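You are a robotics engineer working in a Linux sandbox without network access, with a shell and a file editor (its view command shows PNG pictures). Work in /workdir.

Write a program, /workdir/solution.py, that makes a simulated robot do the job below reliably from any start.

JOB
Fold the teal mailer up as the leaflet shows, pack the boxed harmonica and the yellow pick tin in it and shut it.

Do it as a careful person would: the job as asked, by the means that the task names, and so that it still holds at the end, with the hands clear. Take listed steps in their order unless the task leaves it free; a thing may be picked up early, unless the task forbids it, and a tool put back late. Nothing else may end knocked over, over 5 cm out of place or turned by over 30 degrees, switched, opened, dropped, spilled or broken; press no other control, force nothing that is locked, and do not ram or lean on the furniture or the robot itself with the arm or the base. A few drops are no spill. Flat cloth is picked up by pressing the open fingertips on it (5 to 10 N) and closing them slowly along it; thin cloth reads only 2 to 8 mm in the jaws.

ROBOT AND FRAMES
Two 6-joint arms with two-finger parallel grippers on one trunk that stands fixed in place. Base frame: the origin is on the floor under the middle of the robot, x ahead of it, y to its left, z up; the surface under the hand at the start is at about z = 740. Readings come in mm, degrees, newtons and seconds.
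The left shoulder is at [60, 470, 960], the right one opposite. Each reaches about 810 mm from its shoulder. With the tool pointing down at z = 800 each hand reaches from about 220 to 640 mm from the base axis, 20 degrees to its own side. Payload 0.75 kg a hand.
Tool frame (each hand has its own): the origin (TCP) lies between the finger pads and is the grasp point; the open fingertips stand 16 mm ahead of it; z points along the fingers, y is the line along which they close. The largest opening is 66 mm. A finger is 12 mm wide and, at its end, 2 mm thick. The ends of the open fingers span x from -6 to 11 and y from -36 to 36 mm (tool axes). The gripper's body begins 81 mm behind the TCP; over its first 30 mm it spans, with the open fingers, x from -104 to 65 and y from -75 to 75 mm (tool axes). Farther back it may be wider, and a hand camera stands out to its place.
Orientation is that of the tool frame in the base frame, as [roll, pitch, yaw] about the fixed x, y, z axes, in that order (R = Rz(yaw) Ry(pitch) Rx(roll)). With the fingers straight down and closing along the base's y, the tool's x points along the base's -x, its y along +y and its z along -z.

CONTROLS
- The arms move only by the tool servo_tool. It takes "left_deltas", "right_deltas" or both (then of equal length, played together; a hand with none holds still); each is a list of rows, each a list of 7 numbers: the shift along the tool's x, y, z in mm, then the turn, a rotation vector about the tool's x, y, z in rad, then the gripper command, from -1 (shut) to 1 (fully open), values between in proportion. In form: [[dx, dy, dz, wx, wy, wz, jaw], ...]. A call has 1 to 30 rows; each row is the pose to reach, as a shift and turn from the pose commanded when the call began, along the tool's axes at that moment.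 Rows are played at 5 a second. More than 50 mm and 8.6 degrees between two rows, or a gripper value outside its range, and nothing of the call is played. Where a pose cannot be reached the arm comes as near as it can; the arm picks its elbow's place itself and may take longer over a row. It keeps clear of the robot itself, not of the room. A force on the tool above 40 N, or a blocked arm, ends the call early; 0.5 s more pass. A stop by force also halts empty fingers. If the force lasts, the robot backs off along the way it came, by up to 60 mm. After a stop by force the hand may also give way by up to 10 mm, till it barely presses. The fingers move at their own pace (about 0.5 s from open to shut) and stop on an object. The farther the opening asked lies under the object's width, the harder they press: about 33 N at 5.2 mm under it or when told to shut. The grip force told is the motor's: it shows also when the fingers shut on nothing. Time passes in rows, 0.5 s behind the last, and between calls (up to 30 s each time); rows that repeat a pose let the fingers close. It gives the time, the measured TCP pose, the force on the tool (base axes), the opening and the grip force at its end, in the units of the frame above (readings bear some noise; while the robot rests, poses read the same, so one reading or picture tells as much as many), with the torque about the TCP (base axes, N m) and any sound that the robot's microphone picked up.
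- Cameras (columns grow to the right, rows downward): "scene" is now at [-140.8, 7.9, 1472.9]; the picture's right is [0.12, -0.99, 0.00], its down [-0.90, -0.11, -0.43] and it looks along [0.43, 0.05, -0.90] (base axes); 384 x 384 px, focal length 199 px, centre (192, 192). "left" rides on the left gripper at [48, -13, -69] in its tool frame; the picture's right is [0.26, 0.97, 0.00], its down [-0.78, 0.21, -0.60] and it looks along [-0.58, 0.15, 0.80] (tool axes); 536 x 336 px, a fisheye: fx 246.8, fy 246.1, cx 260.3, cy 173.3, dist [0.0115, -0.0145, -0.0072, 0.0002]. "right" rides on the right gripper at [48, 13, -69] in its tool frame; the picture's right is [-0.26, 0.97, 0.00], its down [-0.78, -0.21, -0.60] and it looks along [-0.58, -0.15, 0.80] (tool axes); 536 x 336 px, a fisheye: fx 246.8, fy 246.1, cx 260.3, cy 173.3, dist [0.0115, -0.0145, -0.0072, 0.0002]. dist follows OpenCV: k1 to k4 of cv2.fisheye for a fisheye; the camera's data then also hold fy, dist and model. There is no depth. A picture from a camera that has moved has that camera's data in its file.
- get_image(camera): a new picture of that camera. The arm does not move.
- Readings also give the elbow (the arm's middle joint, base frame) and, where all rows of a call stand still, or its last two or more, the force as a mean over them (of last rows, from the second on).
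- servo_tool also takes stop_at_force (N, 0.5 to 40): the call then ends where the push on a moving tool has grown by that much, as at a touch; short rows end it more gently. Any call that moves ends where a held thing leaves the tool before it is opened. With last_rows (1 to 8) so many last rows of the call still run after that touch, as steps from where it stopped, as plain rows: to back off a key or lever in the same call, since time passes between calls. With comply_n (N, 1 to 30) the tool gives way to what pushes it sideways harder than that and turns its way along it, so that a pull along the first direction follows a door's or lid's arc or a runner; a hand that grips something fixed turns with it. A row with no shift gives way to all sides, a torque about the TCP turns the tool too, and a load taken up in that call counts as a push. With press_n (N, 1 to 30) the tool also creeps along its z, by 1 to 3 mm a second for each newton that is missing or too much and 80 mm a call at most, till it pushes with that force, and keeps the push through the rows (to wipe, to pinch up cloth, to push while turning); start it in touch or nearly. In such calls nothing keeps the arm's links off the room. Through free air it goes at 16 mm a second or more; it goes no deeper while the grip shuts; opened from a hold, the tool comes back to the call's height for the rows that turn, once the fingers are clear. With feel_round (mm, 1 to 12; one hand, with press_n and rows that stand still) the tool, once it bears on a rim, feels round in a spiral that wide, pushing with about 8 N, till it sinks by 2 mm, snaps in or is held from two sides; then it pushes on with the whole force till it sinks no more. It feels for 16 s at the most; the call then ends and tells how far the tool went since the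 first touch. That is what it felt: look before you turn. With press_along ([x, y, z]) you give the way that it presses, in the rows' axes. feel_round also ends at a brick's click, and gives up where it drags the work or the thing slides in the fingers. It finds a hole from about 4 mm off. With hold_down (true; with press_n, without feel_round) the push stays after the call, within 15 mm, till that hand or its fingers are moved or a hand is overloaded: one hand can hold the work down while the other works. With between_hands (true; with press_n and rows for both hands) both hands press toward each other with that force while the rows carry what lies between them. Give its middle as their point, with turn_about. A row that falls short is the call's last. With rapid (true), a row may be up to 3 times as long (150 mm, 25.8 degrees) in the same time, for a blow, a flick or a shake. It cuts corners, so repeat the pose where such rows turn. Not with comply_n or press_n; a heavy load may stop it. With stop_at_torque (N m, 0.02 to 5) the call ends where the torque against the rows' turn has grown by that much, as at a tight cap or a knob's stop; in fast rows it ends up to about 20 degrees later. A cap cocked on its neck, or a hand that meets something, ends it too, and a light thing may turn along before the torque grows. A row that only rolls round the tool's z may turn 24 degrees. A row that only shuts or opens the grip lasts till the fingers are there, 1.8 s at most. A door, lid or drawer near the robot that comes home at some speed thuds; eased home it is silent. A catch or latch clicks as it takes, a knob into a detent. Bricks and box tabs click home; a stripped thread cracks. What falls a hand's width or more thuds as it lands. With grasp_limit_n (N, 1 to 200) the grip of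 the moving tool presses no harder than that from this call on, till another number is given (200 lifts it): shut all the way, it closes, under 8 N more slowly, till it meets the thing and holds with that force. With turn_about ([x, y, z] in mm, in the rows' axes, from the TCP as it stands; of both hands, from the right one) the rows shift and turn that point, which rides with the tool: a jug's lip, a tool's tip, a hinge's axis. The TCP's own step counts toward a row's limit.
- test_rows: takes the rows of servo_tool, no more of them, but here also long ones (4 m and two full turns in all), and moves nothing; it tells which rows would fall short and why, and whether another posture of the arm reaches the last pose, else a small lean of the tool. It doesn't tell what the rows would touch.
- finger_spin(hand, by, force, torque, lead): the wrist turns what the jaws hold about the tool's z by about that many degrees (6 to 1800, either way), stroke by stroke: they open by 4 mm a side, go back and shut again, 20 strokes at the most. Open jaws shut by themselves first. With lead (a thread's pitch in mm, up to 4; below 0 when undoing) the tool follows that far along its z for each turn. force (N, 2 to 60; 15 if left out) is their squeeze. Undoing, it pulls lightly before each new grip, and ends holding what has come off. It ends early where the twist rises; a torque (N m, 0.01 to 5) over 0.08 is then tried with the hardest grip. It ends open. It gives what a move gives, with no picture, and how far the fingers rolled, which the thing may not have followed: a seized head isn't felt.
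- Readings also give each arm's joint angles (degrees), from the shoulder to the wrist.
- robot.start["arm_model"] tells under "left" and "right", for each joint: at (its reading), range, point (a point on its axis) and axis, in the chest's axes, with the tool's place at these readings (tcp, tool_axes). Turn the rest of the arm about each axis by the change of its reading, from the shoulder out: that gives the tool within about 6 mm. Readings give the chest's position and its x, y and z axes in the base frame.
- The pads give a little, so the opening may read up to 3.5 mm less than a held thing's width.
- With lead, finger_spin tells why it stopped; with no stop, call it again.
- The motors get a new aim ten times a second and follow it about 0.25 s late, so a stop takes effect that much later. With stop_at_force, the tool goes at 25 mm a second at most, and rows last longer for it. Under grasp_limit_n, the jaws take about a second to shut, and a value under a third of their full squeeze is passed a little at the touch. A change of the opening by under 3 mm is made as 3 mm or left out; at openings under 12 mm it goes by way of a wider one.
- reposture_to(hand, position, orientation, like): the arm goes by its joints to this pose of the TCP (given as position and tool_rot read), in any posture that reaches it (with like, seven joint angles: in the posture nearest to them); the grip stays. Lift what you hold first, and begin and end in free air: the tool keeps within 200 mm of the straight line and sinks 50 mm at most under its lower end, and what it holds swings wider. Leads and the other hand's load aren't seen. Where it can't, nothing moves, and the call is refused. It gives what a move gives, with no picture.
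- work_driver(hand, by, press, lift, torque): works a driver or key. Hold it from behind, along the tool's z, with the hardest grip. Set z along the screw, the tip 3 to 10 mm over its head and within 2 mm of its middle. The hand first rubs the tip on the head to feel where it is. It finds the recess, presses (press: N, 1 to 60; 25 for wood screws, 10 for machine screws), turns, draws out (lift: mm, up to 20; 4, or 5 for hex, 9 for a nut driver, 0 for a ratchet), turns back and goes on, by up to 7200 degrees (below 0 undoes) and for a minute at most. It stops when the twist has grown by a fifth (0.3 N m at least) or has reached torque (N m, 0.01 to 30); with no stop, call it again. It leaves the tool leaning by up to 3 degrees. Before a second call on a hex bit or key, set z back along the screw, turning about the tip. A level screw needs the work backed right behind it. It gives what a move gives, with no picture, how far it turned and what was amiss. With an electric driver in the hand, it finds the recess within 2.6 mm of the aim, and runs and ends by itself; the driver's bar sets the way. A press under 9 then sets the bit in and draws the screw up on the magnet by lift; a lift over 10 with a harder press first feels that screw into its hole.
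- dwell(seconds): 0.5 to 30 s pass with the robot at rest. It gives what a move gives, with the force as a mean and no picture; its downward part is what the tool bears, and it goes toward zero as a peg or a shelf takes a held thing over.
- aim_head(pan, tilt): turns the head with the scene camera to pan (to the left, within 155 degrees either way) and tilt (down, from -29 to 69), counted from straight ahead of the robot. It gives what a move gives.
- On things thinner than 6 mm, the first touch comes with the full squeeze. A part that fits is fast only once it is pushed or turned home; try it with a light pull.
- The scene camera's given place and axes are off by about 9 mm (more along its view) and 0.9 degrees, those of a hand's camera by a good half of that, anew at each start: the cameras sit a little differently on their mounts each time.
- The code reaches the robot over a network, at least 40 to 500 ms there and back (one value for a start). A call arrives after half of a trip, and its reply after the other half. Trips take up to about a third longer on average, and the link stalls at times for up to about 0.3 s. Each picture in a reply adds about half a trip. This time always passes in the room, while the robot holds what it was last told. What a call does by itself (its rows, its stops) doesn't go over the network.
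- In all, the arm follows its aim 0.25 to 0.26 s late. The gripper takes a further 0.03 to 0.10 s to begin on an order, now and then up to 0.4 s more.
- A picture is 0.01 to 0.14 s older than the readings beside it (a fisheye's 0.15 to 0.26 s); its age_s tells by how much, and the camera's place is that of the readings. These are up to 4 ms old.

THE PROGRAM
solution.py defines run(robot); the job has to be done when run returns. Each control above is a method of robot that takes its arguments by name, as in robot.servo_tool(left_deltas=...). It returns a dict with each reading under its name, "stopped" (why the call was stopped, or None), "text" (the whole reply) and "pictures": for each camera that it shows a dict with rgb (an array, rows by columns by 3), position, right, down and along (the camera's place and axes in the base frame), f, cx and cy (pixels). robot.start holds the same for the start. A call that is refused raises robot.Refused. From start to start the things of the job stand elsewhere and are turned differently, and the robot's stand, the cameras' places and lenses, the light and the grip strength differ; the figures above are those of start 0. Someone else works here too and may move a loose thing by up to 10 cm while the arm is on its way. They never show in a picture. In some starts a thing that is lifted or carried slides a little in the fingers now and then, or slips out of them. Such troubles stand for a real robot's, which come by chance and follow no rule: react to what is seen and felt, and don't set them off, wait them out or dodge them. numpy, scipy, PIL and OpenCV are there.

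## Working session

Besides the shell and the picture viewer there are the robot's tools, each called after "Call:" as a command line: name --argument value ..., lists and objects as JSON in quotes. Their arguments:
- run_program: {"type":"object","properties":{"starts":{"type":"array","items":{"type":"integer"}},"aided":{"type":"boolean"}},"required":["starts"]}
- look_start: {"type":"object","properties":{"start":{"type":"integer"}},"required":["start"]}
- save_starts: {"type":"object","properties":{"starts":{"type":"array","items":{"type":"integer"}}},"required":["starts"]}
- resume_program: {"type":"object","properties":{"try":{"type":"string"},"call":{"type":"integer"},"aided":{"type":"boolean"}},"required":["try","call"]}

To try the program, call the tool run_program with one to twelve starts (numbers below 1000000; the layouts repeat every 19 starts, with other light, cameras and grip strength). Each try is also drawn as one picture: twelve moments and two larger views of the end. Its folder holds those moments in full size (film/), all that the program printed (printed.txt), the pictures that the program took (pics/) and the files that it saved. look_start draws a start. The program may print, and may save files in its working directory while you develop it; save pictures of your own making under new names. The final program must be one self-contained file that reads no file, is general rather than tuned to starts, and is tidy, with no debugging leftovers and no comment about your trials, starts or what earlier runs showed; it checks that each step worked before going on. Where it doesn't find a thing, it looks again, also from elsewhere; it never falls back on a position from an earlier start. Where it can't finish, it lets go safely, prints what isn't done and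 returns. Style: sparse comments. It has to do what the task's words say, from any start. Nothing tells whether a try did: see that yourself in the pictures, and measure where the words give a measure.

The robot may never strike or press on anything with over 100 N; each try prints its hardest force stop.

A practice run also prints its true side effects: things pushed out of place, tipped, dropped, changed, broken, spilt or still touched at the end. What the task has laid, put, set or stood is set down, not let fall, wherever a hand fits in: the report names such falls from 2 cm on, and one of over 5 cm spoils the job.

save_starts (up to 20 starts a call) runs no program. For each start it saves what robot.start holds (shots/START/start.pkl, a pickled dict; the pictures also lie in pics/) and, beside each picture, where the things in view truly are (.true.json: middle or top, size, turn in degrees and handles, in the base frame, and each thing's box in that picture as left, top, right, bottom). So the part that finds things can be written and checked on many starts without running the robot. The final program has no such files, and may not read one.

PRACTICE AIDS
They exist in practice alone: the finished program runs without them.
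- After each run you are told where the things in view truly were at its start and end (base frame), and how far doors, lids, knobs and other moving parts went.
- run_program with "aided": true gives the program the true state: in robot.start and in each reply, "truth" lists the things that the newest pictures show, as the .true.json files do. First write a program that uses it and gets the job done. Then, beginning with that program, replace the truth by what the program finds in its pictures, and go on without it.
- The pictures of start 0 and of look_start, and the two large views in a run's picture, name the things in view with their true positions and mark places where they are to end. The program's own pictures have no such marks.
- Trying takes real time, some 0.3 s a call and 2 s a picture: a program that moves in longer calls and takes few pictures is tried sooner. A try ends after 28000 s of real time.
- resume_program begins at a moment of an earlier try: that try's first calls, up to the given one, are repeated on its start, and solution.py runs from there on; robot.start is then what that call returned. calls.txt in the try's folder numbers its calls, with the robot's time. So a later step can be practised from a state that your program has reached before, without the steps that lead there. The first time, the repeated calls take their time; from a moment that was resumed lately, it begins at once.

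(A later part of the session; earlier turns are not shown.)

```bash
cd /workdir/runs/003_start4; ls . pics; cut -c1-600 printed.txt | head -40; cat calls.txt | cut -c1-200 | head -8
```

```text
.:
calls.txt
film
film.png
pics
printed.txt
solution.py

pics:
000_left.json
000_left.png
000_right.json
000_right.png
000_scene.json
000_scene.png
002_left.json
002_left.png
003_right.json
003_right.png
006_left.json
006_left.png
008_left.json
008_left.png
010_left.json
010_left.png
013_left.json
013_left.png
014_right.json
014_right.png
015_scene.json
015_scene.png
017_left.json
017_left.png
019_right.json
019_right.png
022_right.json
022_right.png
023_scene.json
023_scene.png
dict_keys(['stopped', 'text', 'time_s', 'left_position', 'left_tool_rot', 'left_ft_force', 'left_torque', 'left_grip_width', 'left_grip_force', 'left_joint angles', 'left_elbow', 'right_position', 'right_tool_rot', 'right_ft_force', 'right_torque', 'right_grip_width', 'right_grip_force', 'right_joint angles', 'right_elbow', 'chest position', 'chest axes', 'head pan, tilt', 'truth', 'pictures', 'arm_model'])
time_s: 2.9
left_position: [480.3, 154.2, 947.1]
left_tool_rot: [179.6, 19.6, 170.4]
left_ft_force: [-9.0, 8.9, -2.5]
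left_torque: [-0.01, 0.09, 0.02]
left_grip_width: 66.1
left_grip_force: 0.0
left_joint angles: [40.8, 24.2, 0.0, 80.0, -11.9, 59.7, 35.8]
left_elbow: [194.2, 353.9, 1208.9]
right_position: [329.7, -297.7, 948.9]
right_tool_rot: [179.4, 0.0, -120.1]
right_ft_force: [7.8, 6.5, 0.0]
right_torque: [-0.14, 0.06, -0.12]
right_grip_width: 66.1
right_grip_force: 0.1
right_joint angles: [32.2, -3.0, 0.0, 115.3, 0.5, 68.0, -27.9]
right_elbow: [96.9, -447.0, 1263.0]
left joints allow a turn about the tool's z of: [210.0, -140.0]
right joints allow a turn about the tool's z of: [200.0, -140.0]
chest position: [0.1, 0.0, 960.0]
chest axes: [[1.0, 0.0, 0.0], [0.0, 1.0, 0.0], [0.0, 0.0, 1.0]]
head pan, tilt: [3.6, 61.6]
dict_keys(['stopped', 'text', 'time_s', 'left_position', 'left_tool_rot', 'left_ft_force', 'left_torque', 'left_grip_width', 'left_grip_force', 'left_joint angles', 'left_elbow', 'right_position', 'right_tool_rot', 'right_ft_force', 'right_torque', 'right_grip_width', 'right_grip_force', 'right_joint angles', 'right_elbow', "left joints allow a turn about the tool's z of", "right joints allow a turn about the tool's z of", 'chest position', 'chest axes', 'head pan, tilt', 'truth', 'pictures']) dict_keys([])
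 left cmd [480. 150. 950.] err [ 0.3  4.2 -2.9] rot [0.4 0.3 0.5] F [-9.0, 8.9, -2.5] w 66.1 q [40.8, 24.2, 0.0, 80.0, -11.9, 59.7, 35.8]
 right cmd [ 330. -300.  950.] err [-0.3  2.3 -1.1] rot [ 0.3  0.5 -0.1] F [7.8, 6.5, 0.0] w 66.1 q [32.2, -3.0, 0.0, 115.3, 0.5, 68.0, -27.9]
taken
 left cmd [560. 120. 900.] err [-2.7 -1.1 -2.7] rot [ 0.   0.7 -0.1] F [-13.8, 10.7, -0.4] w 66.1 q [38.9, 41.3, 0.0, 61.5, -13.7, 56.4, 34.3]
 right cmd [ 330. -300.  950.] err [-0.6  2.1 -1.2] rot [ 0.3  0.5 -0.1] F [7.0, 4.5, -0.4] w 66.1 q [32.2, -3.0, 0.0, 115.4, 0.5, 68.0, -28.0]
 left cmd [560. -10. 900.] err [ 2.5 42.7  0.5] rot [ 0.1 -0.1  2.1] F [-8.2, 8.7, -0.1] w 66.1 q [44.9, 64.6, 0.0, 16.6, -13.4, 77.6, 32.4]
 right cmd [ 330. -300.  950.] err [-0.7  2.  -1.3] rot [ 0.3  0.5 -0.1] F [7.5, 4.5, 0.6] w 66.1 q [32.2, -3.1, 0.0, 115.5, 0.5, 68.0, -28.0]
 left cmd [600.  60. 860.] err [ -3.2  40.6 -14. ] rot [0.7 1.  1.8] F [20.0, -16.6, -1.9] w 66.1 q [37.6, 56.0, 0.0, 43.6, -11.6, 59.2, 28.4]
 right cmd [ 330. -300.  950.] err [-0.6  1.6 -1.4] rot [ 0.2  0.6 -0.1] F [5.5, 4.9, 1.0] w 66.1 q [32.2, -3.1, 0.0, 115.5, 0.5, 68.0, -28.0]
 left cmd [370.  20. 950.] err [ 0.4 36.4 -7.7] rot [0.8 0.3 1.8] F [-5.2, 6.3, -3.7] w 66.1 q [45.1, 58.4, 0.0, 22.4, 24.4, 119.2, 55.3]
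 right cmd [ 330. -300.  950.] err [-0.8  1.4 -1.4] rot [ 0.2  0.6 -0. ] F [4.7, 3.9, -0.1] w 66.1 q [32.2, -3.1, 0.0, 115.6, 0.6, 67.9, -28.0]
 left cmd [350. 150. 850.] err [-6.9 33.1 -5.3] rot [0.4 0.6 1.6] F [9.8, -7.7, -3.0] w 66.1 q [36.6, 35.2, 0.0, 85.7, 18.2, 84.6, 32.4]
 right cmd [ 330. -300.  950.] err [-0.9  1.2 -1.5] rot [ 0.3  0.5 -0.1] F [4.4, 4.3, -0.1] w 66.1 q [32.2, -3.2, 0.0, 115.6, 0.6, 67.9, -28.1]
 left cmd [400.  60. 880.] err [-2.8 39.9 -0.1] rot [0.3 0.4 1.4] F [-8.7, 10.1, -1.0] w 66.1 q [47.6, 34.2, 0.0, 74.3, 0.1, 72.0, 49.0]
 right cmd [ 400. -200.  880.] err [-6.2 -0.1 -1.6] rot [0.3 0.6 0.1] F [-7.5, -4.5, 0.1] w 66.1 q [30.9, 16.2, 0.0, 107.2, 23.6, 48.9, -73.7]
 left cmd [400.  60. 880.] err [-0.6 38.  -0.1] rot [ 0.1 -0.2  2.2] F [-1.6, 1.9, 1.1] w 66.1 q [47.7, 34.5, 0.0, 73.8, -0.3, 71.7, -40.0]
1 2.9 s servo_tool
2 3.2 s get_image
3 3.6 s get_image
4 5.5 s servo_tool
5 5.8 s get_image
6 7.5 s servo_tool
7 7.8 s get_image
8 9.6 s servo_tool
```

View /workdir/runs/003_start4/film.png

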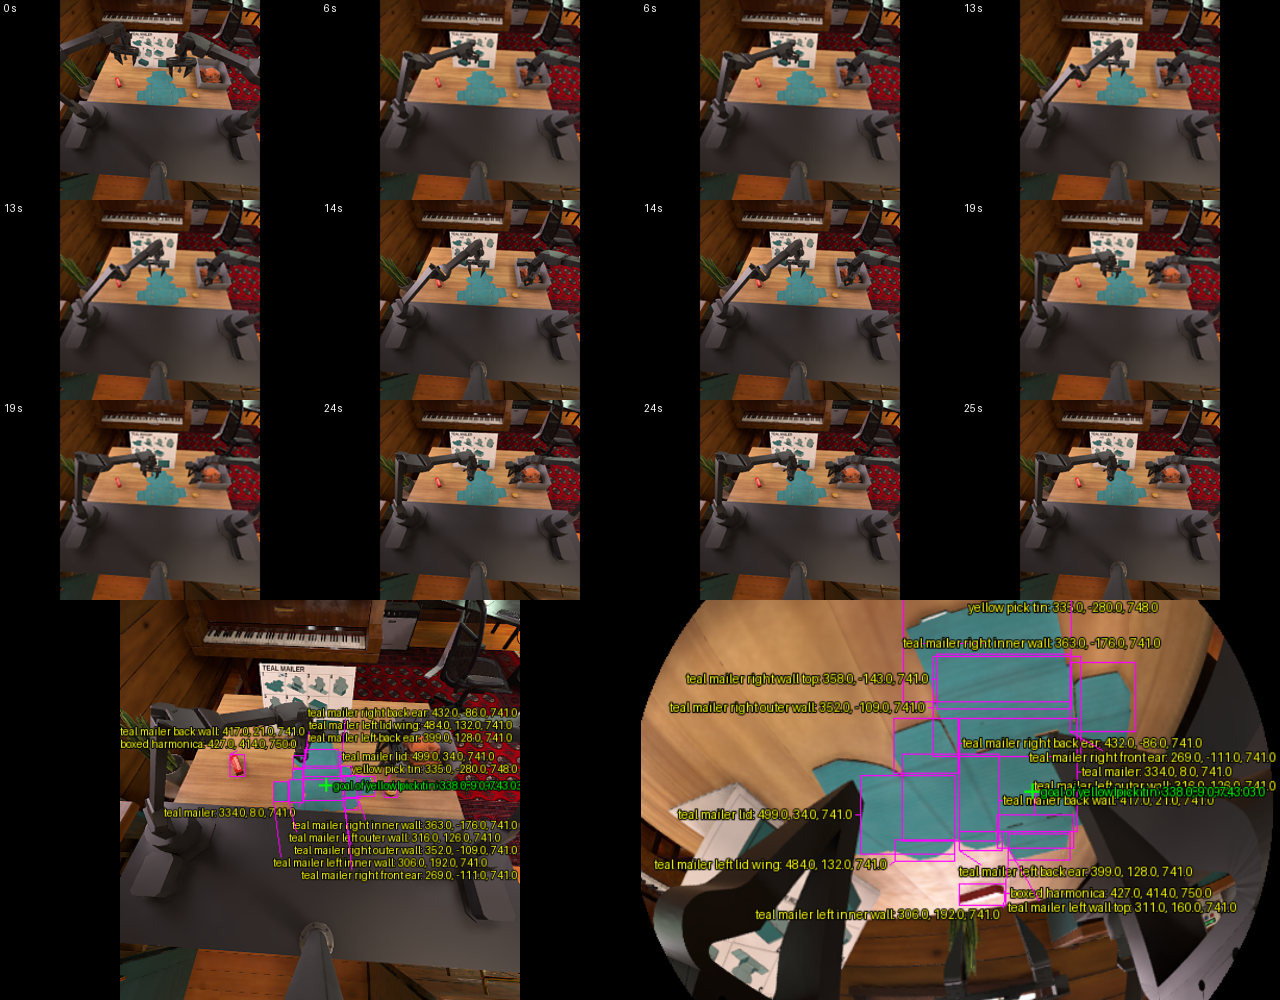

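```bash
cd /workdir; cat > dev/mont.py <<'E'
import sys, cv2, numpy as np
# usage: mont.py out cols scale files...   (hand pictures are turned upright with flag r)
out, cols, sc = sys.argv[1], int(sys.argv[2]), float(sys.argv[3])
fl = sys.argv[4:]
r = fl[0] == 'r'
if r: fl = fl[1:]
ims = []
for f in fl:
    im = cv2.imread(f)
    if r and 'scene' not in f: im = im[::-1, ::-1].copy()
    im = cv2.resize(im, None, fx=sc, fy=sc, interpolation=cv2.INTER_CUBIC if sc > 1 else cv2.INTER_AREA)
    cv2.putText(im, f.split('/')[-1][:-4], (4, 14), 0, 0.5, (0, 255, 255), 1)
    ims.append(im)
H = max(i.shape[0] for i in ims); W = max(i.shape[1] for i in ims)
ims = [np.pad(i, ((0, H - i.shape[0]), (0, W - i.shape[1]), (0, 0))) for i in ims]
while len(ims) % cols: ims.append(ims[0] * 0)
cv2.imwrite(out, np.vstack([np.hstack(ims[k:k + cols]) for k in range(0, len(ims), cols)]))
E
P=runs/003_start4/pics; python3 dev/mont.py v/m.png 3 1 r $P/00[268]_left.png $P/01[037]_left.png $P/014_right.png $P/019_right.png $P/022_right.png
```

```text
(no output)
```

View /workdir/v/m.png

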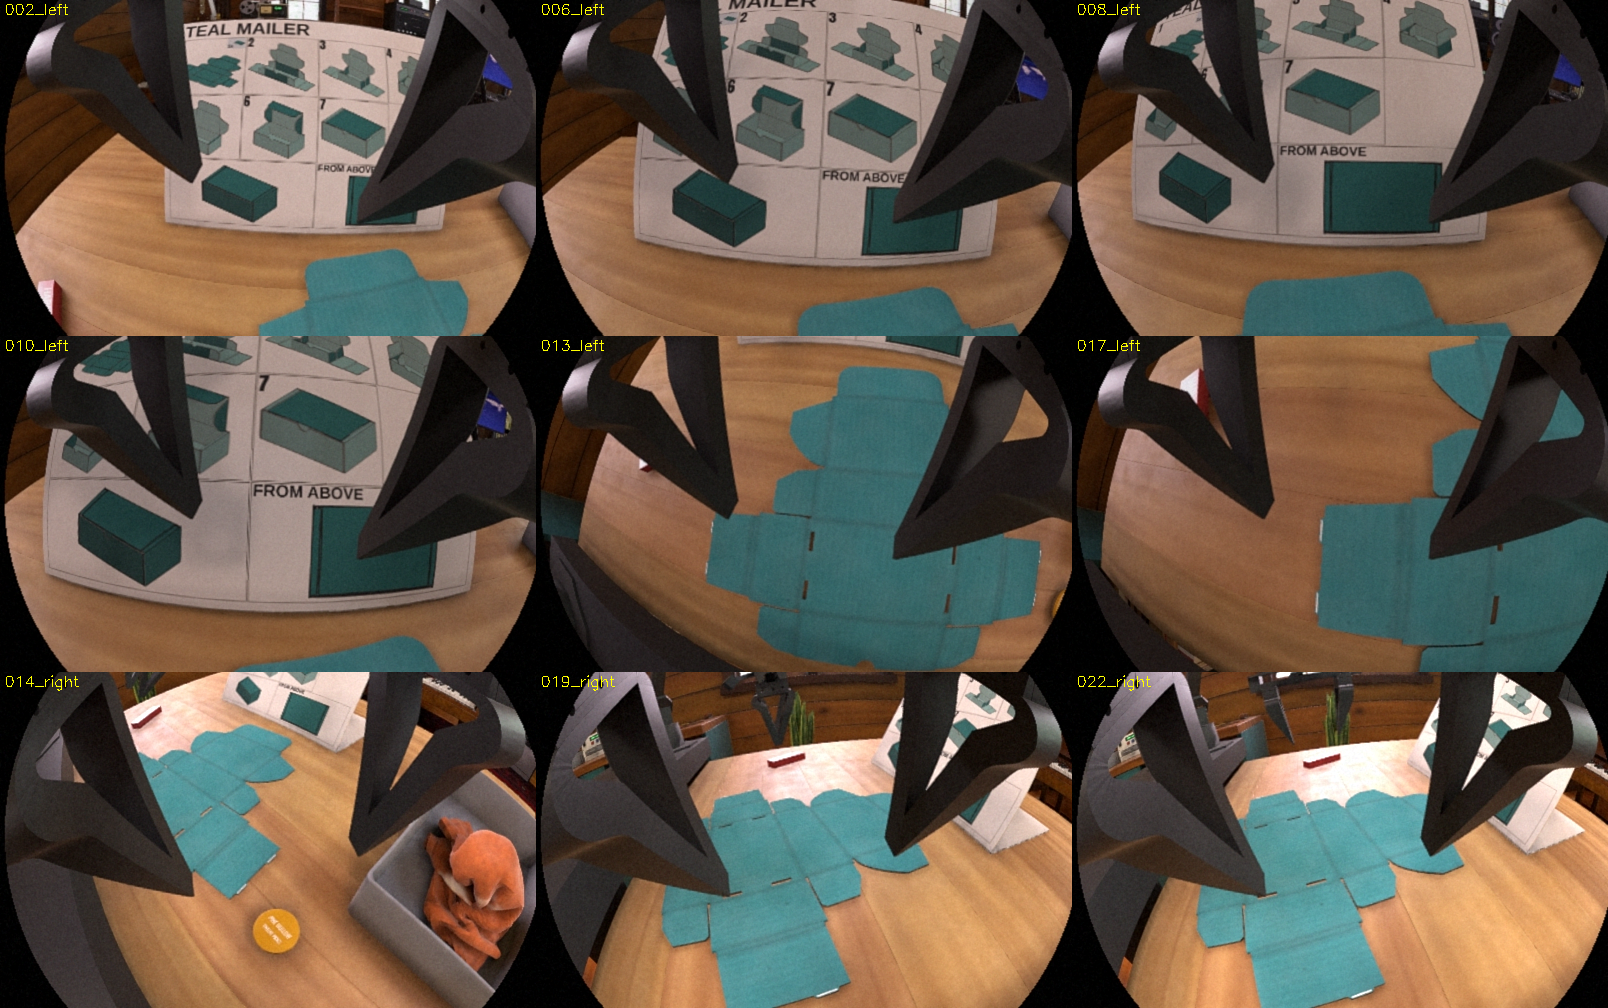

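```bash
cd /workdir && cat > dev/base.py <<'E'
import math, pickle
import numpy as np
import cv2
from scipy.spatial.transform import Rotation as Rot

def rpy(a): return Rot.from_euler('xyz', a, degrees=True).as_matrix()
def rot(axis, deg):
    axis = np.asarray(axis, float)
    return cv2.Rodrigues(axis / np.linalg.norm(axis) * math.radians(deg))[0]
X, Y, Z = np.eye(3)
DOWN = np.diag([-1.0, 1.0, -1.0])
def tool(yaw=0, pitch=0, roll=0):
    return rot(Z, yaw) @ rot(Y, pitch) @ rot(X, roll) @ DOWN
def ang(Ra, Rb): return math.degrees(Rot.from_matrix(Ra.T @ Rb).magnitude())
SIDE = {'left': 1, 'right': -1}
TOOL0 = np.array([[0, 0, 1.0], [0, 1, 0], [-1, 0, 0]])
def fk(h, q, full=False):
    s = SIDE[h]
    R1 = rot(Z, -s * q[0]) @ rot(Y, q[1])
    sh = np.array([60, 470 * s, 960.0])
    el = sh + R1 @ [59.55, 0, 300]
    R3 = R1 @ rot(Y, q[2] - 90)
    wr = el + 300 * R3[:, 0]
    R = R3 @ rot(X, -s * q[3]) @ rot(Y, q[4]) @ rot(X, -s * q[5]) @ TOOL0
    p = wr + 199.7 * R[:, 2]
    return (p, R, sh, el, wr) if full else (p, R)
def ik(h, p, R):
    s = SIDE[h]
    w = np.asarray(p, float) - 199.7 * R[:, 2] - [60, 470 * s, 960.0]
    yaw = math.degrees(math.atan2(w[1], w[0]))
    r, d, L = math.hypot(w[0], w[1]), np.linalg.norm(w), math.hypot(59.55, 300)
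    c = (d * d - L * L - 300 ** 2) / (2 * L * 300)
    if c > 1: return None
    e = math.acos(c)
    a = math.degrees(math.atan2(r, w[2]) - math.atan2(300 * math.sin(e), L + 300 * math.cos(e)))
    off = math.degrees(math.atan2(59.55, 300))
    q1, q2 = a - off, math.degrees(e) + off
    M = (rot(Z, yaw) @ rot(Y, q1 + q2 - 90)).T @ R @ TOOL0.T
    q4 = math.degrees(math.acos(np.clip(M[0, 0], -1, 1)))
    q3 = math.degrees(math.atan2(M[1, 0], -M[2, 0]))
    q5 = math.degrees(math.atan2(M[0, 1], M[0, 2]))
    return np.array([-s * yaw, q1, q2, -s * q3, q4, -s * q5])
def reach(h, p, R):
    q = ik(h, p, R)
    return q is not None and q[1] < 69 and q[2] > 20 and q[4] < 124 and abs(q[5]) < 172 and abs(q[3]) < 172
def q6(q): return np.array([q[0], q[1], q[3], q[4], q[5], q[6]], float)

class Bot:
    def __init__(s, robot):
        s.robot = robot
        s.r = robot.start
        s.log = []
        s.cmd = {h: [np.array(s.r[h + '_position'], float), rpy(s.r[h + '_tool_rot']), 1.0 if s.r[h + '_grip_width'] > 60 else s.r[h + '_grip_width'] / 33 - 1] for h in ('left', 'right')}
    def pos(s, h): return np.array(s.r[h + '_position'], float)
    def R(s, h): return rpy(s.r[h + '_tool_rot'])
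    def q(s, h): return q6(s.r[h + '_joint angles'])
    def go(s, step=30, astep=6, hold=0, kw={}, **targets):
        n = 1
        T = {}
        for h, t in targets.items():
            p0, R0, j0 = s.cmd[h]
            p, R, j = (list(t) + [None, None])[:3]
            T[h] = (p0 if p is None else np.array(p, float), R0 if R is None else R, j0 if j is None else j)
            n = max(n, math.ceil(np.linalg.norm(T[h][0] - p0) / step), math.ceil(ang(R0, T[h][1]) / astep))
        paths = {}
        for h, (p, R, j) in T.items():
            p0, R0, j0 = s.cmd[h]
            rv = Rot.from_matrix(R0.T @ R).as_rotvec()
            paths[h] = [(p0 + (p - p0) * k / n, R0 @ Rot.from_rotvec(rv * k / n).as_matrix(), j) for k in range(1, n + 1)] + [(p, R, j)] * hold
        return s.play(paths, **kw)
    def play(s, paths, **kw):
        n = len(next(iter(paths.values())))
        for h, path in paths.items():
            for p, R, j in path:
                if not reach(h, p, R):
                    print('UNREACHABLE', h, p, ik(h, p, R)); return s.r
        for a in range(0, n, 30):
            args = {}
            for h, path in paths.items():
                p0, R0, _ = s.cmd[h]
                args[h + '_deltas'] = [[*map(float, R0.T @ (p - p0)), *map(float, Rot.from_matrix(R0.T @ R).as_rotvec()), float(j)] for p, R, j in path[a:a + 30]]
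            s.r = s.robot.servo_tool(**args, **kw)
            for h, path in paths.items():
                s.cmd[h] = list(path[a:a + 30][-1])
            s.log.append(('move', {k: v for k, v in s.r.items() if k != 'pictures'}, {h: list(c) for h, c in s.cmd.items()}))
            extra = [l for l in s.r['text'].split('\n') if not l.startswith(('time_s', 'left_', 'right_', 'chest', 'head', 'left joints', 'right joints'))]
            if extra: print('TEXT', extra)
            if s.r['stopped']:
                print('STOPPED', s.r['stopped'])
                break
        return s.r
    def look(s, cam):
        r = s.robot.get_image(camera=cam)
        s.log.append(('pic', cam, r['pictures'][cam], {k: v for k, v in s.r.items() if k != 'pictures'}, r.get('truth')))
        return r['pictures'][cam]
    def save(s): pickle.dump(s.log, open('log.pkl', 'wb'))
    def show(s, tag='', hands=('left', 'right')):
        for h in hands:
            print(tag, h, 'cmd', s.cmd[h][0].round(1), 'err', (s.pos(h) - s.cmd[h][0]).round(1), 'dq', (s.q(h) - ik(h, *s.cmd[h][:2])).round(2), 'F', s.r[h + '_ft_force'], 'w', s.r[h + '_grip_width'])
E
cat > dev/t.py <<'E'
import sys; sys.path.insert(0,'dev')
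from base import *
for i in range(6):
    s=pickle.load(open(f'shots/{i}/start.pkl','rb'))
    for h in SIDE:
        q=q6(s['arm_model'][h]['at']); p,R=fk(h,q)
        print((p-s[h+'_position']).round(2), round(ang(R,rpy(s[h+'_tool_rot'])),2), (ik(h,p,R)-q).round(3))
print(fk('left',q6([40.8, 24.2, 0.0, 80.0, -11.9, 59.7, 35.8]))[0], ang(fk('left',q6([40.8, 24.2, 0.0, 80.0, -11.9, 59.7, 35.8]))[1],rpy([179.6, 19.6, 170.4])))
E
python3 dev/t.py
cat > dev/e2.py <<'E'
def run(robot):
    b = Bot(robot)
    b.go(left=([520, 150, 1020], tool(-20, -35)), right=([330, -300, 950], tool(60, 0)), hold=1); b.show()
    b.look('left')
    b.go(left=([600, 130, 1010], tool(-10, -35)), hold=1); b.show('', ['left'])
    b.look('left')
    b.go(left=([620, 40, 1010], tool(-25, -40)), hold=1); b.show('', ['left'])
    b.look('left')
    for p, o in [([400, 100, 950], (0, 20)), ([330, 100, 950], (-30, 20)), ([330, 100, 860], (-30, 20)), ([400, 150, 840], (-30, 25)), ([480, 130, 840], (-60, 20)),
                 ([450, 130, 900], (-120, 10)), ([350, 130, 840], (-120, 20)), ([300, 150, 860], (-160, 20)), ([300, 250, 900], (-120, 0))]:
        b.go(left=(p, tool(*o)), hold=1); b.show('', ['left'])
        b.look('left')
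    b.go(left=([330, 300, 950], tool(-60, 0)))
    for p, o in [([400, -60, 950], (0, 20)), ([330, -80, 950], (30, 20)), ([330, -80, 860], (30, 20)), ([430, -100, 840], (30, 25)), ([480, -80, 860], (60, 20)),
                 ([450, -100, 900], (120, 10)), ([350, -100, 840], (120, 20)), ([300, -100, 860], (160, 20)), ([300, -250, 900], (120, 0))]:
        b.go(right=(p, tool(*o)), hold=1); b.show('', ['right'])
        b.look('right')
    b.go(right=([380, -120, 930], tool(90, -45)), left=([380, 60, 900], tool(0, 0)), hold=1)
    b.look('right')
    b.go(left=(None, None, -1), hold=3); b.look('right'); b.look('left')
    b.go(left=(None, tool(-90, 0)), hold=1); b.look('right')
    b.go(left=(None, tool(-135, 0)), hold=1); b.look('right')
    b.go(left=(None, tool(45, 0)), hold=1); b.look('right')
    b.go(right=(None, None, -1), hold=3); b.look('right')
    b.go(right=(None, None, 0), hold=3); b.look('right')
    b.save()
E
cat dev/base.py dev/e2.py > solution.py
```

```text
[-0.19  0.12  0.02] 0.05 [ 0.  0. -0.  0.  0.  0.]
[-0.12 -0.04 -0.21] 0.12 [ 0. -0.  0. -0.  0.  0.]
[-0.14  0.09  0.08] 0.07 [-0. -0.  0. -0.  0. -0.]
[-0.16  0.09  0.08] 0.06 [ 0. -0.  0. -0. -0. -0.]
[-0.15 -0.07  0.08] 0.09 [-0. -0.  0.  0.  0.  0.]
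[-0.15  0.15  0.05] 0.07 [0. 0. 0. 0. 0. 0.]
[-0.09 -0.09 -0.09] 0.06 [ 0. -0. -0. -0.  0.  0.]
[-0.06  0.06  0.06] 0.09 [-0.  0.  0. -0. -0. -0.]
[-0.02 -0.04 -0.09] 0.04 [ 0.  0.  0.  0. -0.  0.]
[-0.12  0.01 -0.02] 0.05 [ 0. -0.  0.  0.  0.  0.]
[-0.08  0.16  0.08] 0.06 [ 0. -0.  0.  0. -0.  0.]
[-0.03  0.2  -0.06] 0.11 [-0.  0.  0. -0.  0. -0.]
[480.21185816 154.2497981  947.35756836] 0.1378367551504895
```

Call:
run_program --starts '[4]'

```text
start 4: the program ran to its end; ended at 77 s after 54 calls; force stops 0; side effects: none; picture: runs/004_start4/film.png
truly, at the start (base frame, mm): teal mailer middle [334.0, 8.0, 741.0], turned -81.0 degrees; boxed harmonica middle [427.0, 414.0, 750.0], turned -150.0 degrees; teal mailer inside top [338.0, 9.0, 743.0], turned -81.0 degrees; yellow pick tin middle [335.0, -280.0, 748.0], turned -90.0 degrees; teal mailer right front ear middle [269.0, -111.0, 741.0], turned to -0.0 degrees (shut 90.0, open 0.0); teal mailer left inner wall middle [306.0, 192.0, 741.0], turned to 0.0 degrees (shut 90.0, open 0.0); teal mailer left wall top middle [311.0, 160.0, 741.0], turned to 0.0 degrees (shut 90.0, open 0.0); teal mailer front wall middle [252.0, -4.0, 741.0], turned to 0.0 degrees (shut 90.0, open 0.0); teal mailer right outer wall middle [352.0, -109.0, 741.0], turned to -0.0 degrees (shut 90.0, open 0.0); teal mailer left back ear middle [399.0, 128.0, 741.0], turned to 0.0 degrees (shut 90.0, open 0.0); teal mailer left outer wall middle [316.0, 126.0, 741.0], turned to -0.0 degrees (shut 90.0, open 0.0); teal mailer right wall top middle [358.0, -143.0, 741.0], turned to 0.0 degrees (shut 90.0, open 0.0); teal mailer right inner wall middle [363.0, -176.0, 741.0], turned to 0.0 degrees (shut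 90.0, open 0.0); teal mailer left lid wing middle [484.0, 132.0, 741.0], turned to 0.0 degrees (shut 90.0, open 0.0); teal mailer right back ear middle [432.0, -86.0, 741.0], turned to 0.0 degrees (shut 90.0, open 0.0); teal mailer left front ear middle [236.0, 103.0, 741.0], turned to -0.0 degrees (shut 90.0, open 0.0)
truly, at the end (base frame, mm): teal mailer middle [334.0, 8.0, 741.0], turned -81.0 degrees; boxed harmonica middle [427.0, 414.0, 750.0], turned -150.0 degrees; teal mailer inside top [338.0, 9.0, 743.0], turned -81.0 degrees; yellow pick tin middle [335.0, -280.0, 748.0], turned -90.0 degrees; teal mailer back wall middle [417.0, 21.0, 741.0], turned to -0.0 degrees (shut 90.0, open 0.0); teal mailer left back ear middle [399.0, 128.0, 741.0], turned to 0.0 degrees (shut 90.0, open 0.0); teal mailer left outer wall middle [316.0, 126.0, 741.0], turned to -0.0 degrees (shut 90.0, open 0.0); teal mailer lid middle [499.0, 34.0, 741.0], turned to -0.0 degrees (shut 90.0, open 0.0); teal mailer right outer wall middle [352.0, -109.0, 741.0], turned to -0.0 degrees (shut 90.0, open 0.0); teal mailer right wall top middle [358.0, -143.0, 741.0], turned to 0.0 degrees (shut 90.0, open 0.0); teal mailer left lid wing middle [484.0, 132.0, 741.0], turned to 0.0 degrees (shut 90.0, open 0.0); teal mailer left wall top middle [311.0, 160.0, 741.0], turned to 0.0 degrees (shut 90.0, open 0.0); teal mailer right inner wall middle [363.0, -176.0, 741.0], turned to 0.0 degrees (shut 90.0, open 0.0); teal mailer right back ear middle [432.0, -86.0, 741.0], turned to 0.0 degrees (shut 90.0, open 0.0); teal mailer front wall middle [252.0, -4.0, 741.0], turned to 0.0 degrees (shut 90.0, open 0.0); teal mailer left inner wall middle [306.0, 192.0, 741.0], turned to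 0.0 degrees (shut 90.0, open 0.0)
truly, parts that move: teal mailer right front ear turns from 90 (shut) to 0 (open) degrees: -0 at the start, -0 to -0 on the way, -0 at the end; teal mailer left inner wall turns from 90 (shut) to 0 (open) degrees: 0 at the start, 0 to 0 on the way, 0 at the end; teal mailer left wall top turns from 90 (shut) to 0 (open) degrees: 0 at the start, 0 to 0 on the way, 0 at the end; teal mailer front wall turns from 90 (shut) to 0 (open) degrees: 0 at the start, 0 to 0 on the way, 0 at the end; teal mailer right outer wall turns from 90 (shut) to 0 (open) degrees: -0 at the start, -0 to -0 on the way, -0 at the end; teal mailer left back ear turns from 90 (shut) to 0 (open) degrees: 0 at the start, 0 to 0 on the way, 0 at the end; teal mailer left outer wall turns from 90 (shut) to 0 (open) degrees: -0 at the start, -0 to -0 on the way, -0 at the end; teal mailer right wall top turns from 90 (shut) to 0 (open) degrees: 0 at the start, 0 to 0 on the way, 0 at the end
.00309238  69.41245684
  18.7883401 ]
 left cmd [ 600.  130. 1010.] err [-3.3 -0.8 -4.4] dq [ 0.15 -0.38  1.22  0.21 -0.42 -0.31] F [-15.1, 11.9, -4.6] w 66.1
 left cmd [400. 100. 950.] err [6.  1.7 2.6] dq [-0.38  0.27 -1.11 -0.47  0.18 -0.5 ] F [3.5, -3.2, 4.1] w 66.1
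 left cmd [330. 100. 950.] err [ 3.6 -0.6 -8.9] dq [-0.24  1.64 -1.02 -0.26  0.29  0.55] F [12.0, -14.5, 0.8] w 66.1
 left cmd [330. 100. 860.] err [ 4.6 -1.4  4.7] dq [-0.24 -0.07 -1.05 -0.19  0.43  0.47] F [1.1, -2.0, 3.3] w 66.1
 left cmd [400. 150. 840.] err [-0.5  0.1  1.5] dq [ 0.16 -0.12 -0.06 -0.16  0.22  0.25] F [-12.9, 11.7, 0.8] w 66.1
UNREACHABLE left [480. 130. 840.] None
 left cmd [400. 150. 840.] err [-0.5  0.1  1.5] dq [ 0.16 -0.12 -0.06 -0.16  0.22  0.25] F [-12.9, 11.7, 0.8] w 66.1
 left cmd [450. 130. 900.] err [ 1.3 -1.1 -8.9] dq [ 0.    1.74 -1.44 -0.2   0.88  0.37] F [12.3, -11.9, -1.9] w 66.1
 left cmd [350. 130. 840.] err [-0.2 -0.3 -6.8] dq [ 0.16  1.09 -0.37 -0.19 -0.02  0.27] F [8.0, -11.4, -3.9] w 66.1
 left cmd [300. 150. 860.] err [ 3.6  0.  -4.4] dq [-0.19  1.03 -0.51 -0.69  0.09  0.95] F [5.5, -8.6, -3.6] w 66.1
 left cmd [300. 250. 900.] err [ 1.1 -2.6 -1.8] dq [ 0.39  0.6  -0.36 -0.4  -0.24  0.09] F [7.1, -7.2, -2.5] w 66.1
UNREACHABLE right [400. -60. 950.] [ 45.11893072  59.250346    16.18374003  15.93501728 118.02858027
  50.9795485 ]
 right cmd [ 330. -300.  950.] err [-1.3  0.5 -1.1] dq [-0.1   0.17  0.13  0.6   0.1  -0.3 ] F [4.1, 2.7, -0.1] w 66.1
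 right cmd [330. -80. 950.] err [ 0.8 -3.7  0. ] dq [-0.39 -0.65  1.22 -0.01 -0.46 -0.65] F [-11.0, -14.5, -3.9] w 66.1
 right cmd [330. -80. 860.] err [3.7 1.6 5.6] dq [-0.39 -0.25 -0.76  0.28  0.31  0.14] F [2.7, 1.5, 3.6] w 66.1
UNREACHABLE right [ 430. -100.  840.] None
 right cmd [330. -80. 860.] err [3.7 1.6 5.6] dq [-0.39 -0.25 -0.76  0.28  0.31  0.14] F [2.7, 1.5, 3.6] w 66.1
UNREACHABLE right [430. -80. 860.] None
 right cmd [330. -80. 860.] err [3.7 1.6 5.6] dq [-0.39 -0.25 -0.76  0.28  0.31  0.14] F [2.7, 1.5, 3.6] w 66.1
 right cmd [ 450. -100.  900.] err [ -2.8   2.7 -10.3] dq [ 0.37  1.58 -0.91  0.29  0.5   0.43] F [12.4, 13.8, -1.0] w 66.1
 right cmd [ 350. -100.  840.] err [ 0.3 -0.4 -7.6] dq [-0.1   1.15 -0.48  0.05  0.1  -0.32] F [7.9, 13.1, -2.9] w 66.1
 right cmd [ 300. -100.  860.] err [ 2.5  1.  -4.1] dq [-0.22  1.07 -0.97 -0.06  0.5   0.59] F [4.5, 10.6, -3.0] w 66.1
 right cmd [ 300. -250.  900.] err [-0.3  3.4 -1.1] dq [ 0.29  0.4  -0.26  0.3  -0.24 -0.11] F [6.0, 8.0, -2.7] w 66.1
```

```bash
cd /workdir; d=$(ls -d runs/* | tail -1); ls $d $d/pics/*.png | xargs; cat $d/printed.txt
```

```text
runs/004_start4/pics/000_left.png runs/004_start4/pics/000_right.png runs/004_start4/pics/000_scene.png runs/004_start4/pics/002_left.png runs/004_start4/pics/004_left.png runs/004_start4/pics/006_left.png runs/004_start4/pics/008_left.png runs/004_start4/pics/011_left.png runs/004_start4/pics/013_left.png runs/004_start4/pics/015_left.png runs/004_start4/pics/016_left.png runs/004_start4/pics/019_left.png runs/004_start4/pics/021_left.png runs/004_start4/pics/024_left.png runs/004_start4/pics/026_left.png runs/004_start4/pics/029_right.png runs/004_start4/pics/031_right.png runs/004_start4/pics/033_right.png runs/004_start4/pics/035_right.png runs/004_start4/pics/036_right.png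 runs/004_start4/pics/039_right.png runs/004_start4/pics/041_right.png runs/004_start4/pics/044_right.png runs/004_start4/pics/046_right.png runs/004_start4/pics/049_right.png runs/004_start4/pics/051_right.png runs/004_start4/pics/052_left.png runs/004_start4/pics/055_right.png runs/004_start4/pics/057_right.png runs/004_start4/pics/061_right.png runs/004_start4/pics/063_right.png runs/004_start4/pics/066_right.png runs/004_start4: calls.txt film film.png log.pkl pics printed.txt solution.py
 left cmd [ 520.  150. 1020.] err [-4.3 -1.4 -4.4] dq [0.35 0.03 0.32 0.31 0.49 0.17] F [-10.3, 7.2, -3.7] w 66.1
 right cmd [ 330. -300.  950.] err [-0.3  2.3 -1.1] dq [ 0.    0.47 -0.37  0.5   0.2  -0.1 ] F [7.8, 6.5, 0.0] w 66.1
 left cmd [ 600.  130. 1010.] err [-3.3 -0.8 -4.4] dq [ 0.15 -0.38  1.22  0.21 -0.42 -0.31] F [-15.1, 11.9, -4.6] w 66.1
UNREACHABLE left [ 615.    62.5 1010. ] [ 39.52432108  55.39024455  18.27919891 -12.00309238  69.41245684
  18.7883401 ]
 left cmd [ 600.  130. 1010.] err [-3.3 -0.8 -4.4] dq [ 0.15 -0.38  1.22  0.21 -0.42 -0.31] F [-15.1, 11.9, -4.6] w 66.1
 left cmd [400. 100. 950.] err [6.  1.7 2.6] dq [-0.38  0.27 -1.11 -0.47  0.18 -0.5 ] F [3.5, -3.2, 4.1] w 66.1
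 left cmd [330. 100. 950.] err [ 3.6 -0.6 -8.9] dq [-0.24  1.64 -1.02 -0.26  0.29  0.55] F [12.0, -14.5, 0.8] w 66.1
 left cmd [330. 100. 860.] err [ 4.6 -1.4  4.7] dq [-0.24 -0.07 -1.05 -0.19  0.43  0.47] F [1.1, -2.0, 3.3] w 66.1
 left cmd [400. 150. 840.] err [-0.5  0.1  1.5] dq [ 0.16 -0.12 -0.06 -0.16  0.22  0.25] F [-12.9, 11.7, 0.8] w 66.1
UNREACHABLE left [480. 130. 840.] None
 left cmd [400. 150. 840.] err [-0.5  0.1  1.5] dq [ 0.16 -0.12 -0.06 -0.16  0.22  0.25] F [-12.9, 11.7, 0.8] w 66.1
 left cmd [450. 130. 900.] err [ 1.3 -1.1 -8.9] dq [ 0.    1.74 -1.44 -0.2   0.88  0.37] F [12.3, -11.9, -1.9] w 66.1
 left cmd [350. 130. 840.] err [-0.2 -0.3 -6.8] dq [ 0.16  1.09 -0.37 -0.19 -0.02  0.27] F [8.0, -11.4, -3.9] w 66.1
 left cmd [300. 150. 860.] err [ 3.6  0.  -4.4] dq [-0.19  1.03 -0.51 -0.69  0.09  0.95] F [5.5, -8.6, -3.6] w 66.1
 left cmd [300. 250. 900.] err [ 1.1 -2.6 -1.8] dq [ 0.39  0.6  -0.36 -0.4  -0.24  0.09] F [7.1, -7.2, -2.5] w 66.1
UNREACHABLE right [400. -60. 950.] [ 45.11893072  59.250346    16.18374003  15.93501728 118.02858027
  50.9795485 ]
 right cmd [ 330. -300.  950.] err [-1.3  0.5 -1.1] dq [-0.1   0.17  0.13  0.6   0.1  -0.3 ] F [4.1, 2.7, -0.1] w 66.1
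 right cmd [330. -80. 950.] err [ 0.8 -3.7  0. ] dq [-0.39 -0.65  1.22 -0.01 -0.46 -0.65] F [-11.0, -14.5, -3.9] w 66.1
 right cmd [330. -80. 860.] err [3.7 1.6 5.6] dq [-0.39 -0.25 -0.76  0.28  0.31  0.14] F [2.7, 1.5, 3.6] w 66.1
UNREACHABLE right [ 430. -100.  840.] None
 right cmd [330. -80. 860.] err [3.7 1.6 5.6] dq [-0.39 -0.25 -0.76  0.28  0.31  0.14] F [2.7, 1.5, 3.6] w 66.1
UNREACHABLE right [430. -80. 860.] None
 right cmd [330. -80. 860.] err [3.7 1.6 5.6] dq [-0.39 -0.25 -0.76  0.28  0.31  0.14] F [2.7, 1.5, 3.6] w 66.1
 right cmd [ 450. -100.  900.] err [ -2.8   2.7 -10.3] dq [ 0.37  1.58 -0.91  0.29  0.5   0.43] F [12.4, 13.8, -1.0] w 66.1
 right cmd [ 350. -100.  840.] err [ 0.3 -0.4 -7.6] dq [-0.1   1.15 -0.48  0.05  0.1  -0.32] F [7.9, 13.1, -2.9] w 66.1
 right cmd [ 300. -100.  860.] err [ 2.5  1.  -4.1] dq [-0.22  1.07 -0.97 -0.06  0.5   0.59] F [4.5, 10.6, -3.0] w 66.1
 right cmd [ 300. -250.  900.] err [-0.3  3.4 -1.1] dq [ 0.29  0.4  -0.26  0.3  -0.24 -0.11] F [6.0, 8.0, -2.7] w 66.1
```

```bash
cd /workdir; P=runs/004_start4/pics; python3 dev/mont.py v/m.png 3 1 r $P/002_left.png $P/004_left.png $P/011_left.png $P/019_left.png $P/039_right.png $P/044_right.png $P/049_right.png $P/05[157]_right.png $P/061_right.png $P/063_right.png; python3 -c "
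import cv2
im=cv2.imread('$P/004_left.png')[::-1,::-1][60:250,130:420]
im2=cv2.imread('$P/002_left.png')[::-1,::-1][80:270,130:420]
import numpy as np
cv2.imwrite('v/l.png',cv2.resize(np.hstack([im,im2]),None,fx=2.7,fy=2.7,interpolation=cv2.INTER_CUBIC))"
```

```text
(no output)
```

View /workdir/v/m.png

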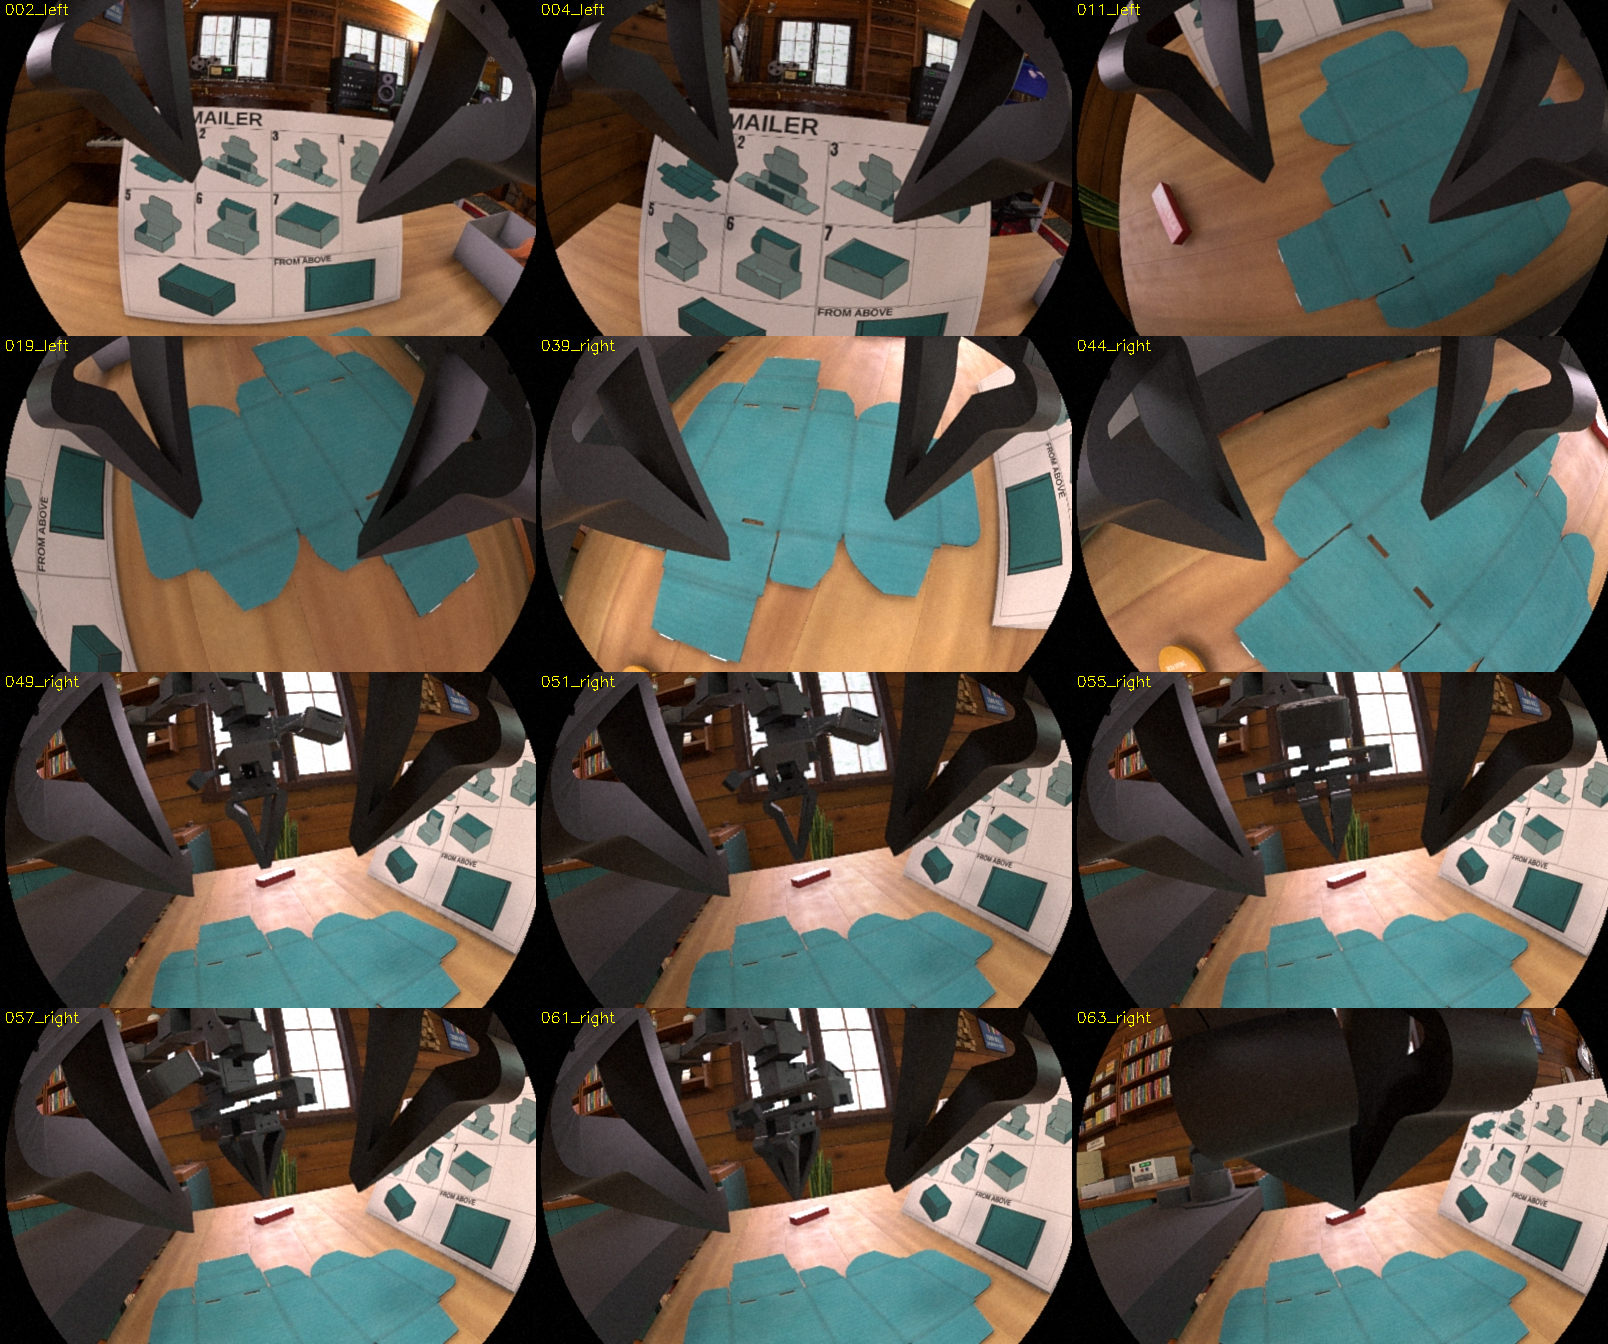

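View /workdir/v/l.png

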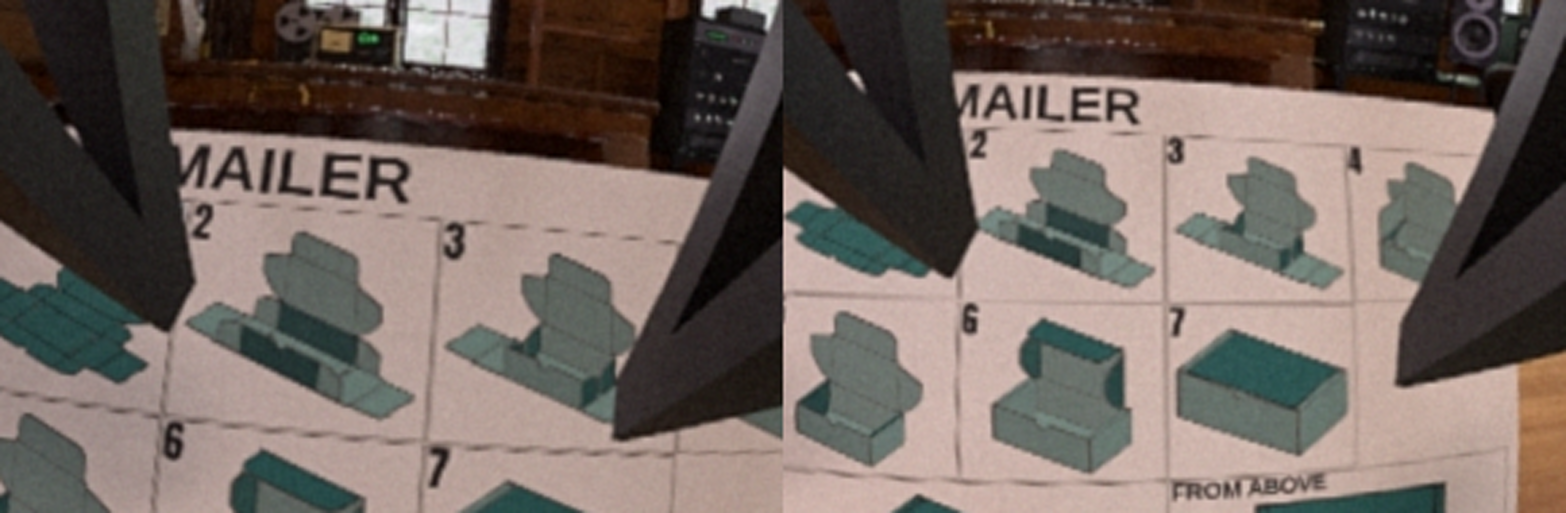

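```bash
cd /workdir && cat > dev/cam.py <<'E'

def cam_of(pic):
    return np.array(pic['position'], float), np.array([pic['right'], pic['down'], pic['along']], float).T
def project(pic, P):
    """P in the camera's axes -> pixels"""
    P = np.asarray(P, float)
    if 'dist' not in pic:
        return np.stack([pic['cx'] + pic['f'] * P[..., 0] / P[..., 2], pic['cy'] + pic['f'] * P[..., 1] / P[..., 2]], -1)
    r = np.hypot(P[..., 0], P[..., 1]) + 1e-9
    t = np.arctan2(r, P[..., 2]); k = pic['dist']; t2 = np.minimum(t * t, 2.2)
    d = t * (1 + t2 * (k[0] + t2 * (k[1] + t2 * (k[2] + t2 * k[3])))) / r
    return np.stack([pic['cx'] + pic['f'] * d * P[..., 0], pic['cy'] + pic['fy'] * d * P[..., 1]], -1)
def rays(pic, uv):
    uv = np.asarray(uv, float)
    a = (uv[..., 0] - pic['cx']) / pic['f']; b = (uv[..., 1] - pic['cy']) / pic.get('fy', pic['f'])
    if 'dist' not in pic:
        v = np.stack([a, b, np.ones_like(a)], -1)
        return v / np.linalg.norm(v, axis=-1, keepdims=True)
    d = np.hypot(a, b) + 1e-9; t = d.copy(); k = pic['dist']
    for _ in range(8):
        t2 = np.minimum(t * t, 2.2)
        t = d / (1 + t2 * (k[0] + t2 * (k[1] + t2 * (k[2] + t2 * k[3]))))
    return np.stack([np.sin(t) * a / d, np.sin(t) * b / d, np.cos(t)], -1)
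E
cat > dev/rect.py <<'E'
exec(open('dev/base.py').read()); exec(open('dev/cam.py').read())
log=pickle.load(open('runs/004_start4/log.pkl','rb'))
pics=[l for l in log if l[0]=='pic']
Rb=rot(Z,9); pb=np.array([334,8,740.])
def rect(pic,c,R,s=1.5):
    u,v=np.meshgrid(np.arange(-240,240,1/s),np.arange(300,-140,-1/s))
    P=np.stack([v,-u,u*0+2.5],-1)@Rb.T+pb
    uv=project(pic,(P-c)@R).astype(np.float32)
    return cv2.remap(pic['rgb'],uv[...,0],uv[...,1],cv2.INTER_CUBIC)[...,::-1]
if __name__=='__main__':
    ims=[]
    for i in [4,5,6,8,9,10,13,17,18]:
        p=pics[i][2]; im=rect(p,*cam_of(p),1).copy()
        for x in [-53.5,53.5,114.6,218.5]: cv2.line(im,(140,int(300-x)),(340,int(300-x)),(0,0,255),1)
        for y in [-88.3,88.3,149,-149]: cv2.line(im,(int(240+y),240),(int(240+y),360),(0,0,255),1)
        ims.append(im)
    cv2.imwrite('v/m.png',np.vstack([np.hstack(ims[k:k+3]) for k in (0,3,6)]))
E
python3 dev/rect.py
```

```text
(no output)
```

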